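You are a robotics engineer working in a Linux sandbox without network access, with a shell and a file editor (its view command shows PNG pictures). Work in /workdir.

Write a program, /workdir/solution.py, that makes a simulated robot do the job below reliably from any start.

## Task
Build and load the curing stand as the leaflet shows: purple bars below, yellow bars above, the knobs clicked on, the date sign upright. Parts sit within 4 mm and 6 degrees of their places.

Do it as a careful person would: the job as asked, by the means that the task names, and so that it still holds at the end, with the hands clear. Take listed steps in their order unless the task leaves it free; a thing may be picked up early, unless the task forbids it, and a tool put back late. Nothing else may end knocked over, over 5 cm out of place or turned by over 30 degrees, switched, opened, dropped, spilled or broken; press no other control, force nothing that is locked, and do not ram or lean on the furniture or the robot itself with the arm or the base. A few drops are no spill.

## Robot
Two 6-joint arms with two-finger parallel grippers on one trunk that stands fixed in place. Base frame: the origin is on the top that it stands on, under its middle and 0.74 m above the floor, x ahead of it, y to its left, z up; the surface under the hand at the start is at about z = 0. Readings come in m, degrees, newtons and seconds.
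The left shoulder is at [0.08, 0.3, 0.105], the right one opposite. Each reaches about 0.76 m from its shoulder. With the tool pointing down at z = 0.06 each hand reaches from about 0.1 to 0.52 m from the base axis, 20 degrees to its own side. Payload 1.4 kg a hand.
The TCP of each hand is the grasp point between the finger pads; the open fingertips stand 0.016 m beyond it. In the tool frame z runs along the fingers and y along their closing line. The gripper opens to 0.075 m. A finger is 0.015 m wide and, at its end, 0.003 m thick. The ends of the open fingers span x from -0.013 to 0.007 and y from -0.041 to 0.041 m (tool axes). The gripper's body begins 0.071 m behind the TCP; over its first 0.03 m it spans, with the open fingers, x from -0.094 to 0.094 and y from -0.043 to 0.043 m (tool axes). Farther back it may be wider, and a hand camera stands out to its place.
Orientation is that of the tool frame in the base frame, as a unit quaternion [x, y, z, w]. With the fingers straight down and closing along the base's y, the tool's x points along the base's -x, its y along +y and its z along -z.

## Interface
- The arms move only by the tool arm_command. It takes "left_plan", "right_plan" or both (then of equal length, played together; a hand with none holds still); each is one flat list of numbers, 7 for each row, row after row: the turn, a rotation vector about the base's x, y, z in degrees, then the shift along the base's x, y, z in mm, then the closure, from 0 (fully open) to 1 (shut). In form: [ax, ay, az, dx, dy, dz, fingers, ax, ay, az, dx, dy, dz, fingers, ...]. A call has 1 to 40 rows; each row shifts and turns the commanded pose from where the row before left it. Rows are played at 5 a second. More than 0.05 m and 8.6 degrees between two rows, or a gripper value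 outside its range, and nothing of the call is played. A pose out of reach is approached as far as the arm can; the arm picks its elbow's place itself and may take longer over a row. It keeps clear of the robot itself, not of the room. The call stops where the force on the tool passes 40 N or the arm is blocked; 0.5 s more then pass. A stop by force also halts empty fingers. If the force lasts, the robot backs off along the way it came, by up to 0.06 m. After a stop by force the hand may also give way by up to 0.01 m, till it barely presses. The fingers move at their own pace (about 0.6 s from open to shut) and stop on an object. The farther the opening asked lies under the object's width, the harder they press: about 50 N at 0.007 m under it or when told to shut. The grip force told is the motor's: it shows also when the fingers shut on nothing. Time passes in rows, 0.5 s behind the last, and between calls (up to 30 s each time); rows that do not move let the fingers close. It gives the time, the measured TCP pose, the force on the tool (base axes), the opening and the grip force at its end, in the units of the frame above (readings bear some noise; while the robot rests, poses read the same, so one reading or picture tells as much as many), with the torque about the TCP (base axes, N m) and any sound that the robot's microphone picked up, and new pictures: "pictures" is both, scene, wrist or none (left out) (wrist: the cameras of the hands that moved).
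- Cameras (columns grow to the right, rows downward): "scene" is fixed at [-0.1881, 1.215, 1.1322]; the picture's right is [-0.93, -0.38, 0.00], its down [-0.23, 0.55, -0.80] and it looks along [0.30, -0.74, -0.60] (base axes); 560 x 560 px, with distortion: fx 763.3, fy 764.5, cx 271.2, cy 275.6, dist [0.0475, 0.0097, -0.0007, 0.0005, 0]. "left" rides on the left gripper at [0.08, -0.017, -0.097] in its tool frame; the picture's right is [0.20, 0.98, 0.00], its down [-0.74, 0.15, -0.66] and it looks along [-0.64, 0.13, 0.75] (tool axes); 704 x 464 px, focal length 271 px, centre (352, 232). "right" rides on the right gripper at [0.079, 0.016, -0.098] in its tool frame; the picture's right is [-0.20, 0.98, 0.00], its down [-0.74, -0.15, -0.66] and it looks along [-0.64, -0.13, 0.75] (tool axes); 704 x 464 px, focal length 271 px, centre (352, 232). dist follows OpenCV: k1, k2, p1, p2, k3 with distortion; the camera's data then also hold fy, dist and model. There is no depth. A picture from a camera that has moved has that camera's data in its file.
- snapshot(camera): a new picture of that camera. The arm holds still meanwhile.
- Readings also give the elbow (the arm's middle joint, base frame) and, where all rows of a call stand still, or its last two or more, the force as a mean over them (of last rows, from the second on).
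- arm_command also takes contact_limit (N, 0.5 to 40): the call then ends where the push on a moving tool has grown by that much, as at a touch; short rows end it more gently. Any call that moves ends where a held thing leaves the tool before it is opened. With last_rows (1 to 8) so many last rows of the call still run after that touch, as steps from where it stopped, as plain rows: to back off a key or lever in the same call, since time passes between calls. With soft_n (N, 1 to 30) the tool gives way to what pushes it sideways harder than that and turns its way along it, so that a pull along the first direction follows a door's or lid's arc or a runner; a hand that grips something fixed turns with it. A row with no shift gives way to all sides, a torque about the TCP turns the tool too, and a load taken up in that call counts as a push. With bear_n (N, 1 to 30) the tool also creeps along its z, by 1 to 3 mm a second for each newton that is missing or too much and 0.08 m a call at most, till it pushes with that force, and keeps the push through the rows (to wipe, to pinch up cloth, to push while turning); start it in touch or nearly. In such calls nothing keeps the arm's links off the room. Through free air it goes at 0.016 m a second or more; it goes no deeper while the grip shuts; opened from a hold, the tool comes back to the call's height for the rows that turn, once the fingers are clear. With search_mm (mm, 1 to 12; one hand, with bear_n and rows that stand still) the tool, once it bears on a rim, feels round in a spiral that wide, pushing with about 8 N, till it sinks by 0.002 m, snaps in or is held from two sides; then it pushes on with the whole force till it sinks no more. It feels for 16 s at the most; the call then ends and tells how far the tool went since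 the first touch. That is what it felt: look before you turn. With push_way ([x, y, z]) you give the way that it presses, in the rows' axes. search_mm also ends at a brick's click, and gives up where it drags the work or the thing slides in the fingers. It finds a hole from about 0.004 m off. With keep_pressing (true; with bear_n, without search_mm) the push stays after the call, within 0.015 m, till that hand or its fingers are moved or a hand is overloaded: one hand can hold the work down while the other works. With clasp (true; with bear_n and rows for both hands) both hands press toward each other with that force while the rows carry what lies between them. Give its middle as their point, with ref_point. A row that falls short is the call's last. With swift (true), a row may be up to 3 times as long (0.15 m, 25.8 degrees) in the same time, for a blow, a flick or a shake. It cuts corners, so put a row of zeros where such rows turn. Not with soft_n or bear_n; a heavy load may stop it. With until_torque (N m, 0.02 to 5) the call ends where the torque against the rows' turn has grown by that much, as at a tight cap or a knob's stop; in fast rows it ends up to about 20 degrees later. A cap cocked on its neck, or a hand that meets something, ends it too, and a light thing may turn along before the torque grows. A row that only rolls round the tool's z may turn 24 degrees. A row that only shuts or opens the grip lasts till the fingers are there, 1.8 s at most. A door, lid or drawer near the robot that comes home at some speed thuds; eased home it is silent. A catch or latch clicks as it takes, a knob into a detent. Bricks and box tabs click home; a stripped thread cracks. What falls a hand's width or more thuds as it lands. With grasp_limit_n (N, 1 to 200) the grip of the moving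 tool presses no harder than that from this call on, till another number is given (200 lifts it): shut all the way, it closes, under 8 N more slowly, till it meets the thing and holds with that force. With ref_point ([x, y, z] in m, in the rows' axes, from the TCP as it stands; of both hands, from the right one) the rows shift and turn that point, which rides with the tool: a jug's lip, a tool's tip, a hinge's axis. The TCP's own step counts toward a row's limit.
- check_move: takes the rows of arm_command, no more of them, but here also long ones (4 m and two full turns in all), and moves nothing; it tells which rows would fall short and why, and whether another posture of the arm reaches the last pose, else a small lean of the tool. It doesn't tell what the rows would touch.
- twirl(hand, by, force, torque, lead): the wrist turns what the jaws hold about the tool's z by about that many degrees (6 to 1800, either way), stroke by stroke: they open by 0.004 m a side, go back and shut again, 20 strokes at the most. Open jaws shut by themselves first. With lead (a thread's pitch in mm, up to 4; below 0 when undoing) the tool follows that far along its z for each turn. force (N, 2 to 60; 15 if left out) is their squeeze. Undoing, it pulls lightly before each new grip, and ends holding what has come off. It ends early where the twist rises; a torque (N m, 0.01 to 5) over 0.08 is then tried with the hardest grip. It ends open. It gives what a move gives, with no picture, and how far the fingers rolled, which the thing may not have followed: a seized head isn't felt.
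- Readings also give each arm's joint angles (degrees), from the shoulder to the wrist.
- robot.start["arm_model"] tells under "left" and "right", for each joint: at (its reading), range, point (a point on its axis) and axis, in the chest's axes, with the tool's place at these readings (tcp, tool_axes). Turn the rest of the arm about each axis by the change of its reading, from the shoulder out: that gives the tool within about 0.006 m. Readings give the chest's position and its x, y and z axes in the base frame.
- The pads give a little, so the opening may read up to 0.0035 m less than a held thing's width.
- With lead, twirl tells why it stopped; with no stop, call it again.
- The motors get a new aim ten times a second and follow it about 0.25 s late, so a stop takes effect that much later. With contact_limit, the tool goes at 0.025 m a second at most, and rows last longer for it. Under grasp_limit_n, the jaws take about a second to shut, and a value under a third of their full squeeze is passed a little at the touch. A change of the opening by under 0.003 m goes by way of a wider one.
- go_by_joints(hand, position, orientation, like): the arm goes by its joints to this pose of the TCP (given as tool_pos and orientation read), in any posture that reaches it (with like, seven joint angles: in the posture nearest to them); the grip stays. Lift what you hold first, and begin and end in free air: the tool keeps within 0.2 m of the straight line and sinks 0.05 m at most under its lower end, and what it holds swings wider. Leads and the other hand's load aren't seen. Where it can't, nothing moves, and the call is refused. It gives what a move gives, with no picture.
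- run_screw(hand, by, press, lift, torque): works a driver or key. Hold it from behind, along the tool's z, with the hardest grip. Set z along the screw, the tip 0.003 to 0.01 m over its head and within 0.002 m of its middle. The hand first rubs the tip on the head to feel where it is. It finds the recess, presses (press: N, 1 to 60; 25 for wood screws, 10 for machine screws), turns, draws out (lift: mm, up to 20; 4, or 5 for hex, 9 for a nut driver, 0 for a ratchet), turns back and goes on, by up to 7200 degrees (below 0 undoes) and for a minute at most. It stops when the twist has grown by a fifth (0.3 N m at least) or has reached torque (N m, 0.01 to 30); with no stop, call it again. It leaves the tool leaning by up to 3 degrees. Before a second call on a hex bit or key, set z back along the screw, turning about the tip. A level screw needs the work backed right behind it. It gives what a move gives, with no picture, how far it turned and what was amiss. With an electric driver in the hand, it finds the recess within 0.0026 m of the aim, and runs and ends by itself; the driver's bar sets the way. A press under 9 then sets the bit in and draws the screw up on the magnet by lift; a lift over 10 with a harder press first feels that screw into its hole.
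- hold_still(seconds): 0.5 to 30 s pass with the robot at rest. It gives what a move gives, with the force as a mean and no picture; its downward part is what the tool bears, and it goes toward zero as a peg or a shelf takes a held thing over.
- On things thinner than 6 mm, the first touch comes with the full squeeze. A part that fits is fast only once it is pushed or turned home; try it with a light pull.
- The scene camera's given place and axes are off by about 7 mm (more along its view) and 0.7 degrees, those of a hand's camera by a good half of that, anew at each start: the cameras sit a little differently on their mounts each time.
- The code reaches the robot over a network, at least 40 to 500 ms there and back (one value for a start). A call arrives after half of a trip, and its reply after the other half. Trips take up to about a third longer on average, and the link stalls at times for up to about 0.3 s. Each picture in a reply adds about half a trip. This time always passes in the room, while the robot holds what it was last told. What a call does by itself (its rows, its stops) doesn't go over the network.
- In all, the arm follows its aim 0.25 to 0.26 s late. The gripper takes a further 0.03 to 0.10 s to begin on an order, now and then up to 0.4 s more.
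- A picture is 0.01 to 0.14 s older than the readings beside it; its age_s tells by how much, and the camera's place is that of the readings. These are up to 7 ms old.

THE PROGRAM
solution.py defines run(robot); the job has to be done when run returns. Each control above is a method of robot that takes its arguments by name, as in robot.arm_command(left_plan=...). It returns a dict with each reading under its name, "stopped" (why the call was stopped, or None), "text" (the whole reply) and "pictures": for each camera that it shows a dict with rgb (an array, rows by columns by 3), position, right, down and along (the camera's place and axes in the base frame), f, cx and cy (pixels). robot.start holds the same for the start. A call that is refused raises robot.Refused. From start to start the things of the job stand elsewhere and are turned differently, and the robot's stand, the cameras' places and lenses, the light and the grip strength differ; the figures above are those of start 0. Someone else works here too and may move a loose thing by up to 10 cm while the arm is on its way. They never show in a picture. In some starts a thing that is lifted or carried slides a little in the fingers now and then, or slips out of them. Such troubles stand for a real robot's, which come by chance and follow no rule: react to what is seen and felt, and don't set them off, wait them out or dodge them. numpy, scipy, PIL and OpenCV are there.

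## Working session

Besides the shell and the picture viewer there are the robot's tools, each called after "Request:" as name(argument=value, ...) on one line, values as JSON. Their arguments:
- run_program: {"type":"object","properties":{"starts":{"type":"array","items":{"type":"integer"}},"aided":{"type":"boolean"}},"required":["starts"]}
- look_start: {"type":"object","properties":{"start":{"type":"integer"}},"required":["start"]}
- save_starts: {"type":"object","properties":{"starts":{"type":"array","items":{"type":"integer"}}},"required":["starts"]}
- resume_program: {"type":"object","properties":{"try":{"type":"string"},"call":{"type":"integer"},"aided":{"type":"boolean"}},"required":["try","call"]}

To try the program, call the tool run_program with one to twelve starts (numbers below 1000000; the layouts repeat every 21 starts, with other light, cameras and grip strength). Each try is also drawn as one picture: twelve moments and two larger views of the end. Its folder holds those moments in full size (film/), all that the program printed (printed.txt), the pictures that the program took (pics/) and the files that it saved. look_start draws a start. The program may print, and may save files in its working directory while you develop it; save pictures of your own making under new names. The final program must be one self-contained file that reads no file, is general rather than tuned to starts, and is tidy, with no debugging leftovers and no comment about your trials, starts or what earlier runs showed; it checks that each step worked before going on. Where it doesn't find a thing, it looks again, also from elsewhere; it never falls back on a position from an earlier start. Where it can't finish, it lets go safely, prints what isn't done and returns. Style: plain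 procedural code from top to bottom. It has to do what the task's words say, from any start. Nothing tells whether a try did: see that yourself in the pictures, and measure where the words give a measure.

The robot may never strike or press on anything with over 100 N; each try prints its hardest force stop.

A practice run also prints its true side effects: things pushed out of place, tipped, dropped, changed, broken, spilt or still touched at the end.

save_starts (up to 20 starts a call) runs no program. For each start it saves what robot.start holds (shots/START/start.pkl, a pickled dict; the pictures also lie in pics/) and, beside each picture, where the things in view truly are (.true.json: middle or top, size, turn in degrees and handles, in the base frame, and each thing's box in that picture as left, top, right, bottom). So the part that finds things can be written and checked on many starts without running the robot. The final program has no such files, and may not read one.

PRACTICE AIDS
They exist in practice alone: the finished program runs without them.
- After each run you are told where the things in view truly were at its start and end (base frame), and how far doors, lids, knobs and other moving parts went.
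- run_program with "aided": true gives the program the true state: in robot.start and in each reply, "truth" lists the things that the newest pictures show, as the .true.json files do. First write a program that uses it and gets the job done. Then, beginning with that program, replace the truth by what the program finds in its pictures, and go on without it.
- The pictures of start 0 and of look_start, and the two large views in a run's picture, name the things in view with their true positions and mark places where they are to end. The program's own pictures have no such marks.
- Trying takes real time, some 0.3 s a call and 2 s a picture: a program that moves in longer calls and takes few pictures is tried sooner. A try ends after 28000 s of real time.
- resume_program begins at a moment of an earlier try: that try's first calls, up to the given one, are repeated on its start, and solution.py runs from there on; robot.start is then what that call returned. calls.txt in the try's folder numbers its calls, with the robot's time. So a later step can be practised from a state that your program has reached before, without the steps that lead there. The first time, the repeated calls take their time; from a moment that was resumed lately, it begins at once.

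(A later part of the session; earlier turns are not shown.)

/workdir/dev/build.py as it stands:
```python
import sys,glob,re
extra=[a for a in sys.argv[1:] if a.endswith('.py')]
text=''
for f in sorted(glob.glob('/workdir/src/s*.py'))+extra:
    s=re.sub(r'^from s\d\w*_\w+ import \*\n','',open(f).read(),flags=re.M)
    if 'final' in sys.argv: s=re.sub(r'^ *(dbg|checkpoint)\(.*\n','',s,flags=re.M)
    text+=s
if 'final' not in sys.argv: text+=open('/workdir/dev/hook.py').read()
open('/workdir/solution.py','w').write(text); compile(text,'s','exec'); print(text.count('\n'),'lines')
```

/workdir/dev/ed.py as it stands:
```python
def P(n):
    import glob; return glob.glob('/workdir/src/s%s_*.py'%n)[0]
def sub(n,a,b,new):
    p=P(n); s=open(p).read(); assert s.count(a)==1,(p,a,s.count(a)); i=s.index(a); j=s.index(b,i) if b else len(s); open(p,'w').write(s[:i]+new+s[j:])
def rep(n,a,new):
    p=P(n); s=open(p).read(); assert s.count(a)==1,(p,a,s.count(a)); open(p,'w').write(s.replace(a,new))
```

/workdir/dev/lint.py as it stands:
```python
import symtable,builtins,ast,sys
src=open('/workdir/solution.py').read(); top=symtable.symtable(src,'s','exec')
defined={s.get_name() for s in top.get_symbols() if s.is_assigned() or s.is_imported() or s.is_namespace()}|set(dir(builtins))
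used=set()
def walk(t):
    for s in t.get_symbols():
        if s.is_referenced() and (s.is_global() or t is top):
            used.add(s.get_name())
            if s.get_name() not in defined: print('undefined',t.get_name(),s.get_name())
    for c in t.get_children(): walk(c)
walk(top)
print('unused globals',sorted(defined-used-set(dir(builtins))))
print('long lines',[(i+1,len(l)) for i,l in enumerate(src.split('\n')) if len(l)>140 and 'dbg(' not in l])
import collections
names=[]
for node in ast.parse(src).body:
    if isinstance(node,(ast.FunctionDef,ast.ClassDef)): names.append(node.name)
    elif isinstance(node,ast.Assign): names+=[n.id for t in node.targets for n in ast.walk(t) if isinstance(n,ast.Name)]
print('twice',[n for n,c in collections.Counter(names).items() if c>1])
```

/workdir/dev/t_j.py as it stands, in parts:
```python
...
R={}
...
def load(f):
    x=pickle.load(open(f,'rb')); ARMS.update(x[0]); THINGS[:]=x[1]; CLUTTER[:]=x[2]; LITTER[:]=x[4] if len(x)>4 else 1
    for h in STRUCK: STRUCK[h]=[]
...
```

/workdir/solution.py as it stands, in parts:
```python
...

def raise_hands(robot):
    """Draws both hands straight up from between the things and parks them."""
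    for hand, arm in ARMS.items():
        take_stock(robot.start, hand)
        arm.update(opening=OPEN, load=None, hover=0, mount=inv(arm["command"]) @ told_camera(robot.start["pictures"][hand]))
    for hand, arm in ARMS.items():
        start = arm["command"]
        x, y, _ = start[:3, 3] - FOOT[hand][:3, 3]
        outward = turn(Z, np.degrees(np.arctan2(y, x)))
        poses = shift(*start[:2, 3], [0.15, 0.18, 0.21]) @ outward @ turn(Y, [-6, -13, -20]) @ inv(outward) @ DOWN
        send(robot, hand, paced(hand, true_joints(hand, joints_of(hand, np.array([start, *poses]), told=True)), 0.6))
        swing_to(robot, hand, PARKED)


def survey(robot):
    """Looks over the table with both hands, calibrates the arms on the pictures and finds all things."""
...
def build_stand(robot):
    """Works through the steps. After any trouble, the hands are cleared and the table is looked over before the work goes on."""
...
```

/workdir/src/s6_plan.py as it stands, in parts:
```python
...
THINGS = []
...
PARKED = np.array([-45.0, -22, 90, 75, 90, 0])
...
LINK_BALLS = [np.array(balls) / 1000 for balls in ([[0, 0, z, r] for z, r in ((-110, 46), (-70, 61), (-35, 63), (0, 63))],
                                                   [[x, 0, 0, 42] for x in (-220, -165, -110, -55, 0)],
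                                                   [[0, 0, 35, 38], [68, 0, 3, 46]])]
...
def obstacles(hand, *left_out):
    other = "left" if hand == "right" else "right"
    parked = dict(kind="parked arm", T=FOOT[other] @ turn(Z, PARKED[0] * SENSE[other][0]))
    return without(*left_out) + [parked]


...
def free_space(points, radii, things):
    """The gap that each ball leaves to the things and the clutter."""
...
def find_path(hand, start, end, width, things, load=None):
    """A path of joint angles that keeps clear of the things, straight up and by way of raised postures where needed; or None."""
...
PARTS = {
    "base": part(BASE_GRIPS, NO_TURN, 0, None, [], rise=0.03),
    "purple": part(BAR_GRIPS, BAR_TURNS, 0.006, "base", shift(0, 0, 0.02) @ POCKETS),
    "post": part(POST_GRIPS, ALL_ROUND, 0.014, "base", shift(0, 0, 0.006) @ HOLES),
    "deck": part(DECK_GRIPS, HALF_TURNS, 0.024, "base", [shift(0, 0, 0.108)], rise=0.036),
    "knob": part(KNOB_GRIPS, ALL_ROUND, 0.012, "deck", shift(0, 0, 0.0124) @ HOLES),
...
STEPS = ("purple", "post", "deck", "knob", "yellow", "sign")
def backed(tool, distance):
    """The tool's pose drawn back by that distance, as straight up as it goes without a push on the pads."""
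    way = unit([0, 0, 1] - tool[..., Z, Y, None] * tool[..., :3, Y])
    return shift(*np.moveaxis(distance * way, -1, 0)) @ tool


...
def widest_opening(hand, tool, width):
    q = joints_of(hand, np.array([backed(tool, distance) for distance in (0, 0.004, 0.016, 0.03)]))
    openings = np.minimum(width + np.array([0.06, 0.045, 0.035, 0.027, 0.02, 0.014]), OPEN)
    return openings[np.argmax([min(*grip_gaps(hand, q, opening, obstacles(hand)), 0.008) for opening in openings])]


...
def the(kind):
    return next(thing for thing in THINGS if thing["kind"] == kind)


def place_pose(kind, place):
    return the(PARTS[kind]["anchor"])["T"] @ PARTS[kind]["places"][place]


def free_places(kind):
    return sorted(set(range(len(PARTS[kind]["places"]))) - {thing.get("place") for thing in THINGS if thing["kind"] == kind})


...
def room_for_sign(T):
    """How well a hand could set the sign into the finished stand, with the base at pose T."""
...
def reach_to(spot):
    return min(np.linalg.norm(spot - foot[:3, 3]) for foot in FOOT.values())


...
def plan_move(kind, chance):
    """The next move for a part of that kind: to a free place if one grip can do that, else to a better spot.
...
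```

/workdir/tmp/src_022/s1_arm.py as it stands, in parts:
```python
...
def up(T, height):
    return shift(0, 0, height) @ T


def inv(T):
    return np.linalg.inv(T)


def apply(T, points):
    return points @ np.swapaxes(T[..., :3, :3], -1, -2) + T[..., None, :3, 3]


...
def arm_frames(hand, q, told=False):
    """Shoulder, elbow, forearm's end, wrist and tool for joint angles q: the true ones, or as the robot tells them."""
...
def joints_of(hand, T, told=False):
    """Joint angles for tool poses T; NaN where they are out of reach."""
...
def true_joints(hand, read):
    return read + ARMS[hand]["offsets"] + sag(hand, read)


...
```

```bash
cd /workdir/dev; export OMP_NUM_THREADS=1 OPENBLAS_NUM_THREADS=1; cat > t_u.py <<'E'
from t_j import *
def sim(n):
    load(R[n]); t0=time.time(); msg=[]
    if room_for_sign(the('base')['T'])<4:
        m=plan_move('base',0); m['thing']['T']=m['put']@inv(PARTS['base']['grips'][m['grip']])
    for kind in STEPS[:3]:
        for p in free_places(kind):
            t=next((t for t in THINGS if t['kind']==kind and 'place' not in t),None)
            if t is None: t=dict(kind=kind); THINGS.append(t)
            t.update(T=place_pose(kind,p),place=p)
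    for kind in STEPS[3:]:
        for _ in range(8):
            if not free_places(kind): break
            m=plan_move(kind,0); h=m['hand']; P=PARTS[kind]; w=P['widths'][m['grip']]
            ends=joints_of(h,np.array([backed(m['take'],P['rise']),up(m['put'],P['rise'])])); ld=dict(kind=kind,grip=inv(P['grips'][m['grip']]))
            op=widest_opening(h,m['take'],w)
            p1=find_path(h,true_joints(h,PARKED),ends[0],op,obstacles(h)); p2=find_path(h,*ends,w,obstacles(h,m['thing']),ld)
            if p1 is None or p2 is None: msg.append('NOPATH %s %s %s'%(kind,p1 is None,p2 is None))
            if reach_to(m['thing']['T'][:3,3])>.47 or ends[:,2].min()<40:
                tw=np.degrees(np.arccos(min(1,abs(m['take'][:3,Y]@m['thing']['T'][:3,Y])))) if kind=='yellow' else 0
                qs=np.vstack([ends[:1],joints_of(h,m['take'])[None]]); F=arm_frames(h,qs); eg=free_space(apply(F[1],LINK_BALLS[0][:,:3]),LINK_BALLS[0][:,3],THINGS).min()
                msg.append('%s%s %s%d>%s r%.1f tw%.0f q2 %.0f/%.0f eg%.0f'%(kind[0],m['thing']['T'][:2,3],h[0],m['grip'],m['place'],m['rating'],tw,qs[0,2],qs[1,2],eg*1e3))
            if m['place'] is None: m['thing']['T']=m['put']@inv(P['grips'][m['grip']])
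            else: m['thing'].update(T=place_pose(kind,m['place']),place=m['place'])
    print(n,'%.0fs'%(time.time()-t0),'; '.join(msg),flush=True)
for n in sorted(R)[int(sys.argv[1])::2]: sim(n)
E
(timeout 560 python t_u.py 0 > ../tmp/j0.txt 2>&1 &) ; timeout 560 python t_u.py 1 > ../tmp/j1.txt 2>&1; sleep 20; cat ../tmp/j0.txt ../tmp/j1.txt
```

```text
0 8s y[ 0.53 -0.4 ] r6>0 r14.5 tw0 q2 53/63 eg40
2 12s y[ 0.51 -0.02] l6>0 r14.8 tw0 q2 55/64 eg40
4 20s 
6 14s y[ 0.54 -0.25] r1>0 r13.8 tw0 q2 50/59 eg40
8 16s k[0.46 0.6 ] l7>0 r14.7 tw0 q2 79/86 eg40; y[0.61 0.06] r23>3 r12.0 tw0 q2 50/59 eg40
10 22s k[0.54 0.14] l7>3 r14.4 tw0 q2 58/67 eg40
12 10s k[ 0.49 -0.01] r7>2 r14.6 tw0 q2 65/73 eg40; y[ 0.6  -0.37] r6>3 r15.1 tw0 q2 73/80 eg40
14 16s 
16 16s y[ 0.54 -0.23] r5>3 r15.2 tw0 q2 79/87 eg40
18 14s k[ 0.55 -0.01] r8>0 r14.7 tw0 q2 65/72 eg40; y[ 0.61 -0.11] r21>3 r13.1 tw0 q2 48/58 eg40; y[ 0.25 -0.18] l5>2 r13.4 tw0 q2 35/51 eg40
20 24s 
1 13s y[ 0.59 -0.26] r6>3 r14.7 tw0 q2 59/68 eg40
3 12s k[0.59 0.01] r8>2 r13.5 tw0 q2 37/49 eg40; y[ 0.59 -0.13] l23>0 r11.9 tw0 q2 44/54 eg14
5 42s 
7 16s 
9 10s y[ 0.58 -0.27] r5>3 r15.8 tw0 q2 63/72 eg40; y[ 0.61 -0.39] r25>1 r9.3 tw25 q2 49/59 eg7; s[0.47 0.02] l37>0 r13.4 tw0 q2 62/68 eg40
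11 26s k[0.39 0.64] l6>3 r15.0 tw0 q2 67/76 eg40; k[0.39 0.78] l8>2 r13.6 tw0 q2 61/68 eg40; y[0.58 0.14] l0>0 r10.6 tw15 q2 57/63 eg12
13 11s y[ 0.56 -0.23] r5>0 r15.0 tw0 q2 41/55 eg40
15 11s y[ 0.51 -0.46] r5>3 r15.6 tw0 q2 60/70 eg40; s[0.36 0.11] r36>0 r13.8 tw0 q2 38/49 eg33
17 17s k[0.58 0.05] l8>3 r13.9 tw0 q2 62/70 eg40; y[ 0.53 -0.03] l6>0 r14.9 tw0 q2 63/71 eg40
19 25s k[0.4  0.69] l7>1 r14.6 tw0 q2 71/78 eg40
```

```bash
cd /workdir/dev; export OMP_NUM_THREADS=1 OPENBLAS_NUM_THREADS=1; ls ../runs/022_start11[01] 2>&1 | head; tail -c 300 ../runs/022_start110/printed.txt 2>/dev/null; free -m | head -2; df -h /workdir | tail -1; cat > e28.py <<'E'
from ed import *
rep(9,'''    raise_hands(robot)
    survey(robot)
    build_stand(robot)
''','''    try:
        raise_hands(robot)
        survey(robot)
        build_stand(robot)
    except (RuntimeError, robot.Refused) as trouble:
        print("Trouble:", trouble)
''')
E
python e28.py; python build.py final; python lint.py; grep -nE "dbg|truth|checkpoint|TRUTH|pickle|open\(|import |start [0-9]|trial" ../solution.py; grep -nE "^\s*#|  # " ../solution.py | grep -v "\-\-\-\-" | cut -c1-170; sed -n '/^def build_stand/,$p' ../solution.py; sed -n '/^def settle/,/^def relax/p' ../solution.py
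```

```text
ls: cannot access '../runs/022_start11[01]': No such file or directory
               total        used        free      shared  buff/cache   available
Mem:            3984         360        3279          13         589        3624
/dev/vda        252G  9.9G   72G  13% /
1949 lines
unused globals ['run']
long lines []
twice []
7:import cv2
8:import numpy as np
9:from scipy import ndimage
10:from scipy.spatial import ConvexHull
11:from scipy.spatial.transform import Rotation
82:GIVE = np.array([0, 0.045, 0.12, 0.35, 1.0, 0])  # degrees that a joint bends for each N m
84:# The true foot and the joint offsets come from the calibration; mount, command and reading are added later.
514:# For each arm: six joint offsets, a step of its camera and a step of its foot.
637:# The ways in which a thing can rest on the table; the first is the one that it is laid out in.
644:SURE = 0.62  # the least agreement with which a thing counts as found
787:STRUCK = {hand: [] for hand in SIDE}  # postures in which a move has failed; two strikes rule one out
788:CLUTTER, LITTER = np.ones((2,) + GROUND.shape[:2])  # distances from other work's wooden parts, and from all that is not bare table
791:FAR = 0.04  # gaps wider than this are not told apart
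793:# Balls (x, y, z, radius) that fill one finger, and the rest of the left hand with its camera.
801:# Balls along the arm, in the frames of the elbow, the forearm's end and the wrist.
910:PADS = np.array([0, 0, 0.009])  # where the pads end, in the tool's frame
949:# The sign goes in aslant, so that the hand stays clear of the deck above it.
1070:    if thing["kind"] == "knob":  # a knob that is let go on its rim rights itself
1176:        # A knob that lies on its side would sit askew in the grip, so it is stood up first.
1192:STIFFNESS = np.radians([80, 80, 80, 10, 10, 10])  # N m for each degree between a joint and its aim
1193:# Friction holds each joint short of its aim; a dying wobble of the aim lets the joints settle on it.
1340:    if body_gap(hand, joints_of(hand, tool), OPEN, None) < 0.02:  # the answer holds for the jaws as they stand
1354:# Joint readings from which a hand camera overlooks its side of the table, and the jaws' opening for each.
1359:WOODEN = 2 * ("full rack", "base", "deck")  # they mimic one another, so one that is missed is sought again
1360:# The table is searched twice, in stages; after each the calibration is refined on what has been found.
1363:LAST_SEEN = {}  # for each kind, where a thing that has gone missing was
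1364:# Degrees by which a seated part may be turned about its own axes. A bar with one end on the rim is not seated.
1551:# How widely each try feels round for the seat, and how far it sinks in each row.
1576:    if kind in ("knob", "sign"):  # they are held so near their top that a slide would lose them
1579:    if held["match"] < 0.8 and kind in BARS:  # it may have been pushed along just before the grip
1848:    if thing["kind"] == "deck" and move["place"] is not None:  # once in the hand, it hides the posts
1865:        thing["due"] |= thing["kind"] in (*BARS, "sign")  # their height does not show from above
def build_stand(robot):
    """Works through the steps. After any trouble, the hands are cleared and the table is looked over before the work goes on."""
    troubles, in_doubt = 0, any(map(missing, WANTED))
    for _ in range(100):
        kind, move = next((kind for kind in STEPS if free_places(kind) or due(kind)), None), None
        if kind is None or troubles > 7:
            break
        try:
            if in_doubt:
                clear_hands(robot)
                look_again(robot)
                in_doubt = False
                continue
            base = the("base")
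            if len(with_riders(base)) == 1 and "shifted" not in base and troubles < 3 and room_for_sign(base["T"]) < 4:
                kind = "base"
            elif any(thing["leaning"] and thing.get("guided", 0) < 6 for thing in due(kind)):
                kind = "guide"
            elif not free_places(kind):
                inspect(robot, due(kind))
                continue
            move = choose_move(robot, kind, 1 if kind == "guide" else min(troubles, 3))
            in_doubt = move["way"] == "nudge"
            {"nudge": nudge, "guide": straighten}.get(move["way"], carry_out)(robot, move)
            troubles = 0 if "place" in move["thing"] else troubles
        except (RuntimeError, robot.Refused) as trouble:
            print("Trouble:", trouble)
            troubles, in_doubt = troubles + (1 if move else 2), True
            if move:
                STRUCK[move["hand"]] += [joints_of(move["hand"], move["put" if ARMS[move["hand"]]["load"] else "take"])]


def finish(robot):
    """Clears the hands and tells what is left undone."""
    for _ in range(4):
        try:
            clear_hands(robot)
            break
        except (RuntimeError, robot.Refused) as trouble:
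            print("Trouble:", trouble)
    left = [f"{len(free_places(kind))} x {kind}" for kind in STEPS if free_places(kind)]
    left += ["the sign upright" for thing in THINGS if "place" in thing and thing["leaning"]]
    print("Not done: " + ", ".join(left) if left else "The stand is built and loaded.")


def run(robot):
    try:
        raise_hands(robot)
        survey(robot)
        build_stand(robot)
    except (RuntimeError, robot.Refused) as trouble:
        print("Trouble:", trouble)
    finish(robot)
def settle(robot, hand, goal, within=0.0009):
    """Brings the tool onto a goal that is close by, and learns how far the arm droops there."""
    arm, wanted = ARMS[hand], read_joints(hand, joints_of(hand, goal))
    for allowed in 3 * [within] + 3 * [0.003]:
        send(robot, hand, wanted + arm["droop"] + WOBBLE)
        miss = step_between(tool_now(hand), goal)
        if np.linalg.norm(miss[3:]) < allowed:
            break
        arm["droop"] = np.clip(arm["droop"] + 0.65 * np.clip(wanted - arm["read"], -1.5, 1.5), -3, 3)
    return np.linalg.norm(miss[3:])


def ease(robot, hand, goal, pace=0.002, circle=0.0, force=0.0):
    """Goes straight to the goal, wobbling and circling, and there pushes down with that force; gives the height left."""
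    start = tool_now(hand)
    step = step_between(start, goal)
    count = 3 + int(np.linalg.norm(step[3:]) / pace)
    rows = np.arange(1, count + 8)
    poses = [moved(start, min(k / count, 1) * step + size * np.r_[0, 0, 5 * np.sin(0.6 * k), np.cos(k), np.sin(k), 0])
             for k, size in zip(rows, circle * ramp(rows, 0, 3) * ramp(rows, count + 4, count))]
    q = joints_of(hand, np.array(poses))
    sink = (goal[Z, 3] - tool_of(hand, q[-1] + 0.01 * np.eye(6))[:, Z, 3]) / np.radians(0.01)
    aims = read_joints(hand, q) + ARMS[hand]["droop"] + np.outer(ramp(rows, count - 1, count + 5), force * sink / STIFFNESS)
    reply = send(robot, hand, aims + np.outer(0.6 * (-1) ** rows * (rows < rows[-1]), SWAY))
    return tool_now(hand)[Z, 3] - goal[Z, 3]


def relax(robot, hand):grep: warning: stray \ before -
grep: warning: stray \ before -
grep: warning: stray \ before -
```

```bash
cd /workdir; cp -r src tmp/src_023; cp solution.py tmp/solution_023.py; wc -l solution.py; tail -60 solution.py
```

```text
1949 solution.py
            thing["T"] = tool_now(hand) @ thing["grip"]
            lose(thing)
        if not is_parked(hand):
            let_go(robot, hand)
            park(robot, hand)


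def build_stand(robot):
    """Works through the steps. After any trouble, the hands are cleared and the table is looked over before the work goes on."""
    troubles, in_doubt = 0, any(map(missing, WANTED))
    for _ in range(100):
        kind, move = next((kind for kind in STEPS if free_places(kind) or due(kind)), None), None
        if kind is None or troubles > 7:
            break
        try:
            if in_doubt:
                clear_hands(robot)
                look_again(robot)
                in_doubt = False
                continue
            base = the("base")
            if len(with_riders(base)) == 1 and "shifted" not in base and troubles < 3 and room_for_sign(base["T"]) < 4:
                kind = "base"
            elif any(thing["leaning"] and thing.get("guided", 0) < 6 for thing in due(kind)):
                kind = "guide"
            elif not free_places(kind):
                inspect(robot, due(kind))
                continue
            move = choose_move(robot, kind, 1 if kind == "guide" else min(troubles, 3))
            in_doubt = move["way"] == "nudge"
            {"nudge": nudge, "guide": straighten}.get(move["way"], carry_out)(robot, move)
            troubles = 0 if "place" in move["thing"] else troubles
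        except (RuntimeError, robot.Refused) as trouble:
            print("Trouble:", trouble)
            troubles, in_doubt = troubles + (1 if move else 2), True
            if move:
                STRUCK[move["hand"]] += [joints_of(move["hand"], move["put" if ARMS[move["hand"]]["load"] else "take"])]


def finish(robot):
    """Clears the hands and tells what is left undone."""
    for _ in range(4):
        try:
            clear_hands(robot)
            break
        except (RuntimeError, robot.Refused) as trouble:
            print("Trouble:", trouble)
    left = [f"{len(free_places(kind))} x {kind}" for kind in STEPS if free_places(kind)]
    left += ["the sign upright" for thing in THINGS if "place" in thing and thing["leaning"]]
    print("Not done: " + ", ".join(left) if left else "The stand is built and loaded.")


def run(robot):
    try:
        raise_hands(robot)
        survey(robot)
        build_stand(robot)
    except (RuntimeError, robot.Refused) as trouble:
        print("Trouble:", trouble)
    finish(robot)
```

Request:
run_program(starts=[134,135,131,132,136,138,141,144,129,126,137,127], aided=false)

```text
start 134: the program ran to its end; ended at 2053 s after 575 calls; force stops 0; side effects: none; picture: runs/023_start134/film.png
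truly, at the start (base frame, m): curing stand base middle [0.307, 0.184, 0.013], turned -91.0 degrees; slatted deck middle [0.455, 0.18, 0.009], turned -90.0 degrees; corner post middle [0.4, -0.01, 0.069], turned -90.0 degrees; corner post middle [0.4, -0.06, 0.069], turned -90.0 degrees; corner post middle [0.4, -0.11, 0.069], turned -90.0 degrees; corner post middle [0.4, -0.16, 0.069], turned -90.0 degrees; new lavender soap bar middle [0.304, 0.351, 0.03], turned 2.0 degrees; new lavender soap bar middle [0.177, 0.388, 0.03], turned 4.0 degrees; new lavender soap bar middle [0.13, 0.513, 0.03], turned 66.0 degrees; new lavender soap bar middle [0.418, 0.395, 0.03], turned -74.0 degrees; new calendula soap bar middle [0.621, 0.06, 0.03], turned 29.0 degrees; new calendula soap bar middle [0.307, -0.054, 0.03], turned -7.0 degrees; new calendula soap bar middle [0.111, -0.041, 0.03], turned 141.0 degrees; date sign middle [0.44, 0.529, 0.031], turned -88.0 degrees; post knob middle [0.467, 0.597, 0.011], turned 69.0 degrees; post knob middle [0.358, 0.528, 0.011], turned 113.0 degrees
truly, at the end (base frame, m): curing stand base middle [0.306, 0.184, 0.013], turned -90.0 degrees; slatted deck middle [0.322, 0.184, 0.117], turned -90.0 degrees; corner post middle [0.281, 0.306, 0.069], turned -11.0 degrees; corner post middle [0.363, 0.306, 0.069], turned -51.0 degrees; corner post middle [0.279, 0.062, 0.069], turned -51.0 degrees; new lavender soap bar middle [0.321, 0.255, 0.05], turned -1.0 degrees; new lavender soap bar middle [0.32, 0.113, 0.05], turned 0.0 degrees; new lavender soap bar middle [0.32, 0.207, 0.05], turned -1.0 degrees; new lavender soap bar middle [0.319, 0.161, 0.05], turned 0.0 degrees; new calendula soap bar middle [0.32, 0.111, 0.15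], turned 0.0 degrees; new calendula soap bar middle [0.323, 0.255, 0.15], turned 0.0 degrees; new calendula soap bar middle [0.321, 0.209, 0.15], turned 0.0 degrees; new calendula soap bar middle [0.321, 0.161, 0.15], turned 0.0 degrees; date sign middle [0.247, 0.185, 0.031], turned 90.0 degrees; post knob middle [0.363, 0.306, 0.132], turned 23.0 degrees; side board middle [0.355, -0.45, 0.025], turned 0.0 degrees
The stand is built and loaded.

start 135: the program ran to its end; ended at 1758 s after 529 calls; force stops 0; side effects: none; picture: runs/023_start135/film.png
truly, at the start (base frame, m): curing stand base middle [0.312, -0.211, 0.013], turned -88.0 degrees; slatted deck middle [0.455, -0.22, 0.009], turned -90.0 degrees; corner post middle [0.405, -0.457, 0.069], turned -90.0 degrees; corner post middle [0.406, -0.507, 0.069], turned -90.0 degrees; corner post middle [0.406, -0.557, 0.069], turned -90.0 degrees; corner post middle [0.406, -0.607, 0.069], turned -90.0 degrees; new lavender soap bar middle [0.272, -0.027, 0.03], turned 9.0 degrees; new lavender soap bar middle [0.273, 0.022, 0.03], turned 0.0 degrees; new lavender soap bar middle [0.161, -0.155, 0.03], turned 78.0 degrees; new calendula soap bar middle [0.618, -0.394, 0.03], turned 85.0 degrees; new calendula soap bar middle [0.59, -0.273, 0.03], turned 168.0 degrees; new calendula soap bar middle [0.183, -0.478, 0.03], turned -163.0 degrees; new calendula soap bar middle [0.241, -0.577, 0.03], turned -96.0 degrees; post knob middle [0.121, 0.128, 0.011], turned -8.0 degrees; post knob middle [0.141, -0.012, 0.011], turned -9.0 degrees; end board middle [0.3, -0.68, 0.025], turned 180.0 degrees
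truly, at the end (base frame, m): curing stand base middle [0.311, -0.212, 0.013], turned -89.0 degrees; slatted deck middle [0.325, -0.212, 0.117], turned 91.0 degrees; corner post middle [0.287, -0.334, 0.069], turned -89.0 degrees; corner post middle [0.369, -0.332, 0.069], turned -88.0 degrees; corner post middle [0.363, -0.088, 0.069], turned -48.0 degrees; corner post middle [0.282, -0.091, 0.069], turned 13.0 degrees; new lavender soap bar middle [0.326, -0.187, 0.05], turned 1.0 degrees; new lavender soap bar middle [0.324, -0.236, 0.05], turned 1.0 degrees; new lavender soap bar middle [0.322, -0.14, 0.05], turned 1.0 degrees; new lavender soap bar middle [0.329, -0.284, 0.05], turned -178.0 degrees; new calendula soap bar middle [0.325, -0.188, 0.15], turned -179.0 degrees; new calendula soap bar middle [0.326, -0.285, 0.15], turned -179.0 degrees; new calendula soap bar middle [0.324, -0.14, 0.15], turned -179.0 degrees; new calendula soap bar middle [0.325, -0.236, 0.15], turned 1.0 degrees; date sign middle [0.252, -0.213, 0.031], turned -89.0 degrees; post knob middle [0.282, -0.091, 0.132], turned 61.0 degrees
The stand is built and loaded.

start 131: the program ran to its end; ended at 3528 s after 983 calls; force stops 0; side effects: none; picture: runs/023_start131/film.png
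truly, at the start (base frame, m): curing stand base middle [0.304, -0.119, 0.013], turned -85.0 degrees; slatted deck middle [0.455, -0.12, 0.009], turned -90.0 degrees; corner post middle [0.399, -0.351, 0.069], turned -95.0 degrees; corner post middle [0.396, -0.401, 0.069], turned -95.0 degrees; corner post middle [0.392, -0.451, 0.069], turned -95.0 degrees; corner post middle [0.388, -0.501, 0.069], turned -95.0 degrees; new lavender soap bar middle [0.251, 0.115, 0.03], turned 81.0 degrees; new lavender soap bar middle [0.47, 0.115, 0.03], turned 124.0 degrees; new lavender soap bar middle [0.437, 0.324, 0.03], turned -51.0 degrees; new lavender soap bar middle [0.304, 0.274, 0.03], turned -33.0 degrees; new calendula soap bar middle [0.173, -0.117, 0.03], turned -72.0 degrees; new calendula soap bar middle [0.194, -0.406, 0.03], turned 170.0 degrees; new calendula soap bar middle [0.505, -0.449, 0.03], turned 178.0 degrees; new calendula soap bar middle [0.284, -0.539, 0.03], turned 1.0 degrees; date sign middle [0.394, 0.227, 0.031], turned -93.0 degrees; post knob middle [0.178, 0.191, 0.011], turned -173.0 degrees
truly, at the end (base frame, m): curing stand base middle [0.299, -0.12, 0.013], turned -86.0 degrees; slatted deck middle [0.314, -0.119, 0.117], turned -86.0 degrees; corner post middle [0.346, 0.006, 0.069], turned -26.0 degrees; corner post middle [0.264, -0.001, 0.069], turned 15.0 degrees; corner post middle [0.282, -0.243, 0.069], turned -27.0 degrees; new lavender soap bar middle [0.318, -0.19, 0.05], turned 4.0 degrees; new lavender soap bar middle [0.31, -0.093, 0.05], turned -176.0 degrees; new lavender soap bar middle [0.314, -0.143, 0.05], turned 4.0 degrees; new lavender soap bar middle [0.309, -0.048, 0.05], turned 4.0 degrees; new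 calendula soap bar middle [0.313, -0.094, 0.15], turned -176.0 degrees; new calendula soap bar middle [0.31, -0.047, 0.15], turned -176.0 degrees; new calendula soap bar middle [0.32, -0.192, 0.15], turned -175.0 degrees; new calendula soap bar middle [0.317, -0.144, 0.15], turned 4.0 degrees; date sign middle [0.24, -0.125, 0.031], turned 94.0 degrees; post knob middle [0.282, -0.243, 0.132], turned -97.0 degrees; post knob middle [0.346, 0.006, 0.132], turned -65.0 degrees
Trouble: the left arm was stopped: stopped in row 12 (left hand): the held thing left the tool; the commanded pose is now the measured one
Trouble: the sign part is not where it was
Trouble: the sign part is not where it was
Trouble: the sign part is not where it was
Trouble: the sign part is not where it was
Trouble: the sign part is not where it was
Trouble: the sign part is not where it was
Trouble: the sign part is not in its place
The stand is built and loaded.

start 132: the simulator could not run this start; take another

start 136: the program ran to its end; ended at 1840 s after 519 calls; force stops 0; side effects: none; picture: runs/023_start136/film.png
truly, at the start (base frame, m): curing stand base middle [0.274, 0.178, 0.013], turned -96.0 degrees; slatted deck middle [0.455, 0.18, 0.009], turned -90.0 degrees; corner post middle [0.422, -0.02, 0.069], turned -93.0 degrees; corner post middle [0.42, -0.07, 0.069], turned -93.0 degrees; corner post middle [0.417, -0.12, 0.069], turned -93.0 degrees; corner post middle [0.415, -0.17, 0.069], turned -93.0 degrees; new lavender soap bar middle [0.326, 0.358, 0.03], turned 4.0 degrees; new lavender soap bar middle [0.27, 0.455, 0.03], turned -93.0 degrees; new lavender soap bar middle [0.342, 0.59, 0.03], turned -3.0 degrees;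 new lavender soap bar middle [0.149, 0.525, 0.03], turned 83.0 degrees; new calendula soap bar middle [0.066, -0.142, 0.03], turned -139.0 degrees; new calendula soap bar middle [0.289, -0.101, 0.03], turned 8.0 degrees; new calendula soap bar middle [0.124, 0.001, 0.03], turned -2.0 degrees; new calendula soap bar middle [0.273, -0.178, 0.03], turned -47.0 degrees; date sign middle [0.367, 0.489, 0.031], turned -69.0 degrees; post knob middle [0.206, 0.358, 0.011], turned 149.0 degrees
truly, at the end (base frame, m): curing stand base middle [0.274, 0.178, 0.013], turned -96.0 degrees; slatted deck middle [0.288, 0.177, 0.117], turned 84.0 degrees; corner post middle [0.342, 0.294, 0.069], turned -75.0 degrees; corner post middle [0.261, 0.303, 0.069], turned -33.0 degrees; corner post middle [0.316, 0.051, 0.069], turned -56.0 degrees; corner post middle [0.235, 0.06, 0.069], turned -38.0 degrees; new lavender soap bar middle [0.294, 0.249, 0.05], turned -6.0 degrees; new lavender soap bar middle [0.289, 0.201, 0.05], turned 174.0 degrees; new lavender soap bar middle [0.285, 0.153, 0.05], turned -6.0 degrees; new lavender soap bar middle [0.279, 0.106, 0.05], turned -6.0 degrees; new calendula soap bar middle [0.28, 0.105, 0.15], turned -6.0 degrees; new calendula soap bar middle [0.285, 0.152, 0.15], turned -6.0 degrees; new calendula soap bar middle [0.29, 0.201, 0.15], turned 174.0 degrees; new calendula soap bar middle [0.294, 0.25, 0.15], turned -5.0 degrees; date sign middle [0.215, 0.184, 0.031], turned -96.0 degrees; post knob middle [0.316, 0.051, 0.132], turned -41.0 degrees
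The stand is built and loaded.

start 138: the program ran to its end; ended at 1798 s after 564 calls; force stops 0; side effects: none; picture: runs/023_start138/film.png
truly, at the start (base frame, m): curing stand base middle [0.29, -0.23, 0.013], turned -89.0 degrees; slatted deck middle [0.444, -0.204, 0.009], turned -90.0 degrees; corner post middle [0.401, -0.411, 0.069], turned -92.0 degrees; corner post middle [0.399, -0.461, 0.069], turned -92.0 degrees; corner post middle [0.398, -0.511, 0.069], turned -92.0 degrees; corner post middle [0.396, -0.561, 0.069], turned -92.0 degrees; new lavender soap bar middle [0.089, -0.068, 0.03], turned -65.0 degrees; new lavender soap bar middle [0.19, 0.037, 0.03], turned 92.0 degrees; new lavender soap bar middle [0.265, 0.041, 0.03], turned -88.0 degrees; new lavender soap bar middle [0.181, 0.191, 0.03], turned -42.0 degrees; new calendula soap bar middle [0.321, -0.63, 0.03], turned 2.0 degrees; new calendula soap bar middle [0.053, -0.511, 0.03], turned 106.0 degrees; new calendula soap bar middle [0.185, -0.438, 0.03], turned -59.0 degrees; new calendula soap bar middle [0.605, -0.373, 0.03], turned 19.0 degrees; date sign middle [0.337, 0.007, 0.031], turned -74.0 degrees; post knob middle [0.319, 0.223, 0.011], turned -42.0 degrees
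truly, at the end (base frame, m): curing stand base middle [0.29, -0.23, 0.013], turned -89.0 degrees; slatted deck middle [0.305, -0.23, 0.117], turned -90.0 degrees; corner post middle [0.344, -0.107, 0.069], turned -49.0 degrees; corner post middle [0.265, -0.352, 0.069], turned -88.0 degrees; corner post middle [0.262, -0.108, 0.069], turned -25.0 degrees; new lavender soap bar middle [0.306, -0.255, 0.05], turned -180.0 degrees; new lavender soap bar middle [0.305, -0.206, 0.05], turned 1.0 degrees; new lavender soap bar middle [0.305, -0.303, 0.05], turned -179.0 degrees; new lavender soap bar middle [0.304, -0.157, 0.05], turned -180.0 degrees; new calendula soap bar middle [0.303, -0.158, 0.15], turned 0.0 degrees; new calendula soap bar middle [0.302, -0.206, 0.15], turned -180.0 degrees; new calendula soap bar middle [0.303, -0.254, 0.15], turned 0.0 degrees; new calendula soap bar middle [0.305, -0.301, 0.15], turned 0.0 degrees; date sign middle [0.231, -0.231, 0.031], turned 91.0 degrees; post knob middle [0.262, -0.108, 0.132], turned -94.0 degrees; post knob middle [0.344, -0.107, 0.132], turned -79.0 degrees
The stand is built and loaded.

start 141: the program ran to its end; ended at 1955 s after 616 calls; force stops 0; side effects: none; picture: runs/023_start141/film.png
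truly, at the start (base frame, m): curing stand base middle [0.278, -0.21, 0.013], turned -84.0 degrees; slatted deck middle [0.454, -0.18, 0.009], turned -91.0 degrees; corner post middle [0.398, -0.409, 0.069], turned -89.0 degrees; corner post middle [0.399, -0.459, 0.069], turned -89.0 degrees; corner post middle [0.4, -0.509, 0.069], turned -89.0 degrees; corner post middle [0.401, -0.559, 0.069], turned -89.0 degrees; new lavender soap bar middle [0.274, -0.021, 0.03], turned 0.0 degrees; new lavender soap bar middle [0.273, 0.022, 0.03], turned 0.0 degrees; new lavender soap bar middle [0.236, 0.124, 0.03], turned -140.0 degrees; new lavender soap bar middle [0.378, 0.213, 0.03], turned 3.0 degrees; new calendula soap bar middle [0.155, -0.433, 0.03], turned 120.0 degrees; new calendula soap bar middle [0.508, -0.463, 0.03], turned 35.0 degrees; new calendula soap bar middle [0.254, -0.473, 0.03], turned -168.0 degrees; new calendula soap bar middle [0.167, -0.547, 0.03], turned 28.0 degrees; date sign middle [0.358, 0.106, 0.031], turned -93.0 degrees; post knob middle [0.443, 0.088, 0.011], turned 109.0 degrees
truly, at the end (base frame, m): curing stand base middle [0.278, -0.21, 0.013], turned -84.0 degrees; slatted deck middle [0.292, -0.209, 0.117], turned 96.0 degrees; corner post middle [0.319, -0.082, 0.069], turned -44.0 degrees; corner post middle [0.265, -0.334, 0.069], turned -83.0 degrees; corner post middle [0.238, -0.091, 0.069], turned -21.0 degrees; new lavender soap bar middle [0.288, -0.185, 0.05], turned 7.0 degrees; new lavender soap bar middle [0.296, -0.233, 0.05], turned 7.0 degrees; new lavender soap bar middle [0.301, -0.28, 0.05], turned -173.0 degrees; new lavender soap bar middle [0.285, -0.136, 0.05], turned 7.0 degrees; new calendula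 soap bar middle [0.282, -0.138, 0.15], turned -174.0 degrees; new calendula soap bar middle [0.299, -0.279, 0.15], turned 6.0 degrees; new calendula soap bar middle [0.287, -0.186, 0.15], turned -174.0 degrees; new calendula soap bar middle [0.293, -0.233, 0.15], turned -174.0 degrees; date sign middle [0.219, -0.216, 0.031], turned -84.0 degrees; post knob middle [0.319, -0.082, 0.132], turned 86.0 degrees; post knob middle [0.265, -0.334, 0.132], turned -165.0 degrees
The stand is built and loaded.

start 144: the program ran to its end; ended at 1699 s after 518 calls; force stops 0; side effects: none; picture: runs/023_start144/film.png
truly, at the start (base frame, m): curing stand base middle [0.261, 0.119, 0.013], turned -93.0 degrees; slatted deck middle [0.433, 0.046, 0.009], turned -81.0 degrees; corner post middle [0.434, -0.147, 0.069], turned -93.0 degrees; corner post middle [0.431, -0.197, 0.069], turned -93.0 degrees; corner post middle [0.429, -0.247, 0.069], turned -93.0 degrees; corner post middle [0.426, -0.297, 0.069], turned -93.0 degrees; new lavender soap bar middle [0.142, 0.307, 0.03], turned -97.0 degrees; new lavender soap bar middle [0.409, 0.327, 0.03], turned -6.0 degrees; new lavender soap bar middle [0.433, 0.492, 0.03], turned -27.0 degrees; new lavender soap bar middle [0.142, 0.521, 0.03], turned -161.0 degrees; new calendula soap bar middle [0.138, -0.141, 0.03], turned 90.0 degrees; new calendula soap bar middle [0.204, -0.093, 0.03], turned -52.0 degrees; new calendula soap bar middle [0.246, -0.177, 0.03], turned -6.0 degrees; new calendula soap bar middle [0.607, -0.109, 0.03], turned 66.0 degrees; date sign middle [0.412, 0.405, 0.031], turned -95.0 degrees; post knob middle [0.302, 0.316, 0.011], turned 99.0 degrees
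truly, at the end (base frame, m): curing stand base middle [0.262, 0.119, 0.013], turned -93.0 degrees; slatted deck middle [0.275, 0.117, 0.117], turned -93.0 degrees; corner post middle [0.324, 0.237, 0.069], turned -55.0 degrees; corner post middle [0.242, 0.242, 0.069], turned -35.0 degrees; corner post middle [0.228, -0.002, 0.069], turned -54.0 degrees; corner post middle [0.31, -0.006, 0.069], turned -53.0 degrees; new lavender soap bar middle [0.273, 0.046, 0.05], turned -3.0 degrees; new lavender soap bar middle [0.279, 0.191, 0.05], turned -3.0 degrees; new lavender soap bar middle [0.278, 0.143, 0.05], turned -3.0 degrees; new lavender soap bar middle [0.274, 0.095, 0.05], turned 176.0 degrees; new calendula soap bar middle [0.277, 0.142, 0.15], turned 177.0 degrees; new calendula soap bar middle [0.279, 0.19, 0.15], turned -3.0 degrees; new calendula soap bar middle [0.274, 0.093, 0.15], turned -3.0 degrees; new calendula soap bar middle [0.27, 0.046, 0.15], turned -4.0 degrees; date sign middle [0.203, 0.122, 0.031], turned -93.0 degrees; post knob middle [0.324, 0.237, 0.132], turned 46.0 degrees
The stand is built and loaded.

start 129: the program ran to its end; ended at 2007 s after 611 calls; force stops 0; side effects: none; picture: runs/023_start129/film.png
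truly, at the start (base frame, m): curing stand base middle [0.169, 0.027, 0.013], turned -102.0 degrees; slatted deck middle [0.455, 0.03, 0.009], turned -90.0 degrees; corner post middle [0.394, -0.154, 0.069], turned -93.0 degrees; corner post middle [0.391, -0.204, 0.069], turned -93.0 degrees; corner post middle [0.388, -0.254, 0.069], turned -93.0 degrees; corner post middle [0.385, -0.304, 0.069], turned -93.0 degrees; new lavender soap bar middle [0.319, 0.217, 0.03], turned 8.0 degrees; new lavender soap bar middle [0.319, 0.293, 0.03], turned 50.0 degrees; new lavender soap bar middle [0.329, 0.09, 0.03], turned 109.0 degrees; new lavender soap bar middle [0.186, 0.366, 0.03], turned -10.0 degrees; new calendula soap bar middle [0.582, -0.138, 0.03], turned 150.0 degrees; new calendula soap bar middle [0.348, -0.065, 0.03], turned 72.0 degrees; new calendula soap bar middle [0.256, -0.238, 0.03], turned -27.0 degrees; new calendula soap bar middle [0.28, -0.159, 0.03], turned 4.0 degrees; date sign middle [0.317, 0.418, 0.031], turned -107.0 degrees; post knob middle [0.591, 0.004, 0.011], turned 113.0 degrees
truly, at the end (base frame, m): curing stand base middle [0.169, 0.027, 0.013], turned -102.0 degrees; slatted deck middle [0.183, 0.024, 0.117], turned -102.0 degrees; corner post middle [0.167, 0.152, 0.069], turned -43.0 degrees; corner post middle [0.118, -0.087, 0.069], turned -22.0 degrees; corner post middle [0.198, -0.104, 0.069], turned -43.0 degrees; new lavender soap bar middle [0.197, 0.094, 0.05], turned -12.0 degrees; new lavender soap bar middle [0.179, 0.002, 0.05], turned -11.0 degrees; new lavender soap bar middle [0.187, 0.049, 0.05], turned 168.0 degrees; new lavender soap bar middle [0.169, -0.045, 0.05], turned -11.0 degrees; new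 calendula soap bar middle [0.197, 0.094, 0.15], turned 168.0 degrees; new calendula soap bar middle [0.187, 0.047, 0.15], turned 169.0 degrees; new calendula soap bar middle [0.178, 0.0, 0.15], turned -11.0 degrees; new calendula soap bar middle [0.169, -0.046, 0.15], turned -11.0 degrees; date sign middle [0.111, 0.039, 0.031], turned 78.0 degrees; post knob middle [0.118, -0.087, 0.132], turned 173.0 degrees; post knob middle [0.198, -0.104, 0.132], turned -99.0 degrees
The stand is built and loaded.

start 126: the program ran to its end; ended at 1766 s after 551 calls; force stops 0; side effects: none; picture: runs/023_start126/film.png
truly, at the start (base frame, m): curing stand base middle [0.237, -0.069, 0.013], turned -12.0 degrees; slatted deck middle [0.455, -0.07, 0.009], turned -90.0 degrees; corner post middle [0.391, -0.279, 0.069], turned -84.0 degrees; corner post middle [0.396, -0.328, 0.069], turned -84.0 degrees; corner post middle [0.402, -0.378, 0.069], turned -84.0 degrees; corner post middle [0.407, -0.428, 0.069], turned -84.0 degrees; new lavender soap bar middle [0.306, 0.077, 0.03], turned 24.0 degrees; new lavender soap bar middle [0.093, 0.132, 0.03], turned 101.0 degrees; new lavender soap bar middle [0.265, 0.245, 0.03], turned -32.0 degrees; new calendula soap bar middle [0.293, -0.301, 0.03], turned 157.0 degrees; new calendula soap bar middle [0.158, -0.37, 0.03], turned 98.0 degrees; new calendula soap bar middle [0.523, -0.405, 0.03], turned -85.0 degrees; new calendula soap bar middle [0.275, -0.446, 0.03], turned -142.0 degrees; date sign middle [0.479, 0.241, 0.031], turned -79.0 degrees; post knob middle [0.411, 0.258, 0.011], turned 144.0 degrees; post knob middle [0.35, 0.195, 0.011], turned 113.0 degrees
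truly, at the end (base frame, m): curing stand base middle [0.237, -0.069, 0.013], turned -12.0 degrees; slatted deck middle [0.24, -0.055, 0.117], turned 168.0 degrees; corner post middle [0.35, -0.121, 0.069], turned -52.0 degrees; corner post middle [0.368, -0.041, 0.069], turned -52.0 degrees; new lavender soap bar middle [0.169, -0.039, 0.05], turned 78.0 degrees; new lavender soap bar middle [0.218, -0.048, 0.05], turned 78.0 degrees; new lavender soap bar middle [0.264, -0.06, 0.05], turned -102.0 degrees; new lavender soap bar middle [0.31, -0.071, 0.05], turned -102.0 degrees; new calendula soap bar middle [0.263, -0.059, 0.15], turned -102.0 degrees; new calendula soap bar middle [0.309, -0.072, 0.15], turned -102.0 degrees; new calendula soap bar middle [0.171, -0.041, 0.15], turned 78.0 degrees; new calendula soap bar middle [0.216, -0.049, 0.15], turned -102.0 degrees; date sign middle [0.224, -0.127, 0.031], turned -12.0 degrees; end board middle [0.3, -0.53, 0.025], turned 180.0 degrees; end board middle [0.3, -0.58, 0.025], turned 0.0 degrees; side board middle [0.355, -0.638, 0.025], turned 180.0 degrees
The stand is built and loaded.

start 137: the program ran to its end; ended at 1909 s after 577 calls; force stops 0; side effects: none; picture: runs/023_start137/film.png
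truly, at the start (base frame, m): curing stand base middle [0.211, 0.331, 0.013], turned -96.0 degrees; slatted deck middle [0.398, 0.306, 0.009], turned -91.0 degrees; corner post middle [0.362, 0.096, 0.069], turned -104.0 degrees; corner post middle [0.349, 0.047, 0.069], turned -104.0 degrees; new lavender soap bar middle [0.138, 0.568, 0.03], turned -167.0 degrees; new lavender soap bar middle [0.242, 0.591, 0.03], turned -57.0 degrees; new lavender soap bar middle [-0.013, 0.522, 0.03], turned -80.0 degrees; new lavender soap bar middle [0.339, 0.562, 0.03], turned -99.0 degrees; new calendula soap bar middle [0.188, -0.076, 0.03], turned -21.0 degrees; new calendula soap bar middle [0.108, 0.085, 0.03], turned -27.0 degrees; new calendula soap bar middle [0.131, 0.003, 0.03], turned 14.0 degrees; new calendula soap bar middle [0.574, 0.139, 0.03], turned -121.0 degrees; date sign middle [0.28, 0.708, 0.031], turned -82.0 degrees; post knob middle [0.415, 0.526, 0.011], turned 123.0 degrees; post knob middle [0.386, 0.641, 0.011], turned -171.0 degrees; post knob middle [0.415, 0.595, 0.011], turned -6.0 degrees
truly, at the end (base frame, m): curing stand base middle [0.239, 0.358, 0.013], turned -96.0 degrees; slatted deck middle [0.255, 0.357, 0.117], turned 84.0 degrees; corner post middle [0.227, 0.482, 0.069], turned -36.0 degrees; corner post middle [0.308, 0.473, 0.069], turned -36.0 degrees; corner post middle [0.199, 0.24, 0.069], turned -55.0 degrees; new lavender soap bar middle [0.254, 0.379, 0.05], turned 174.0 degrees; new lavender soap bar middle [0.244, 0.286, 0.05], turned 173.0 degrees; new lavender soap bar middle [0.251, 0.332, 0.05], turned 174.0 degrees; new lavender soap bar middle [0.261, 0.428, 0.05], turned 174.0 degrees; new calendula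 soap bar middle [0.257, 0.381, 0.15], turned -6.0 degrees; new calendula soap bar middle [0.25, 0.333, 0.15], turned -6.0 degrees; new calendula soap bar middle [0.246, 0.287, 0.15], turned 173.0 degrees; new calendula soap bar middle [0.264, 0.427, 0.15], turned 173.0 degrees; date sign middle [0.181, 0.364, 0.031], turned -96.0 degrees; post knob middle [0.227, 0.482, 0.132], turned -149.0 degrees; post knob middle [0.308, 0.473, 0.132], turned 42.0 degrees
The stand is built and loaded.

start 127: the program ran to its end; ended at 2228 s after 642 calls; force stops 0; side effects: none; picture: runs/023_start127/film.png
truly, at the start (base frame, m): curing stand base middle [0.304, -0.123, 0.013], turned -93.0 degrees; slatted deck middle [0.455, -0.12, 0.009], turned -90.0 degrees; corner post middle [0.39, -0.352, 0.069], turned -92.0 degrees; corner post middle [0.388, -0.402, 0.069], turned -92.0 degrees; corner post middle [0.386, -0.452, 0.069], turned -92.0 degrees; corner post middle [0.385, -0.502, 0.069], turned -92.0 degrees; new lavender soap bar middle [0.102, 0.092, 0.03], turned 104.0 degrees; new lavender soap bar middle [0.24, 0.118, 0.03], turned -176.0 degrees; new lavender soap bar middle [0.4, 0.117, 0.03], turned 11.0 degrees; new lavender soap bar middle [0.371, 0.307, 0.03], turned 169.0 degrees; new calendula soap bar middle [0.18, -0.364, 0.03], turned -53.0 degrees; new calendula soap bar middle [0.11, -0.19, 0.03], turned 126.0 degrees; new calendula soap bar middle [0.593, -0.267, 0.03], turned -46.0 degrees; new calendula soap bar middle [0.121, -0.528, 0.03], turned 43.0 degrees; date sign middle [0.291, 0.196, 0.031], turned -83.0 degrees; post knob middle [0.18, -0.035, 0.011], turned -93.0 degrees
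truly, at the end (base frame, m): curing stand base middle [0.304, -0.123, 0.013], turned -93.0 degrees; slatted deck middle [0.319, -0.123, 0.117], turned -93.0 degrees; corner post middle [0.353, -0.248, 0.069], turned -72.0 degrees; corner post middle [0.271, -0.243, 0.069], turned -51.0 degrees; new lavender soap bar middle [0.316, -0.147, 0.05], turned -2.0 degrees; new lavender soap bar middle [0.315, -0.196, 0.05], turned 177.0 degrees; new lavender soap bar middle [0.319, -0.1, 0.05], turned -3.0 degrees; new lavender soap bar middle [0.322, -0.051, 0.05], turned 177.0 degrees; new calendula soap bar middle [0.318, -0.148, 0.15], turned -3.0 degrees; new calendula soap bar middle [0.321, -0.052, 0.15], turned -3.0 degrees; new calendula soap bar middle [0.315, -0.195, 0.15], turned -3.0 degrees; new calendula soap bar middle [0.32, -0.099, 0.15], turned 177.0 degrees; date sign middle [0.245, -0.12, 0.031], turned -93.0 degrees; post knob middle [0.271, -0.243, 0.132], turned -143.0 degrees; post knob middle [0.353, -0.248, 0.132], turned 50.0 degrees; end board middle [0.3, -0.58, 0.025], turned 180.0 degrees
The stand is built and loaded.
```

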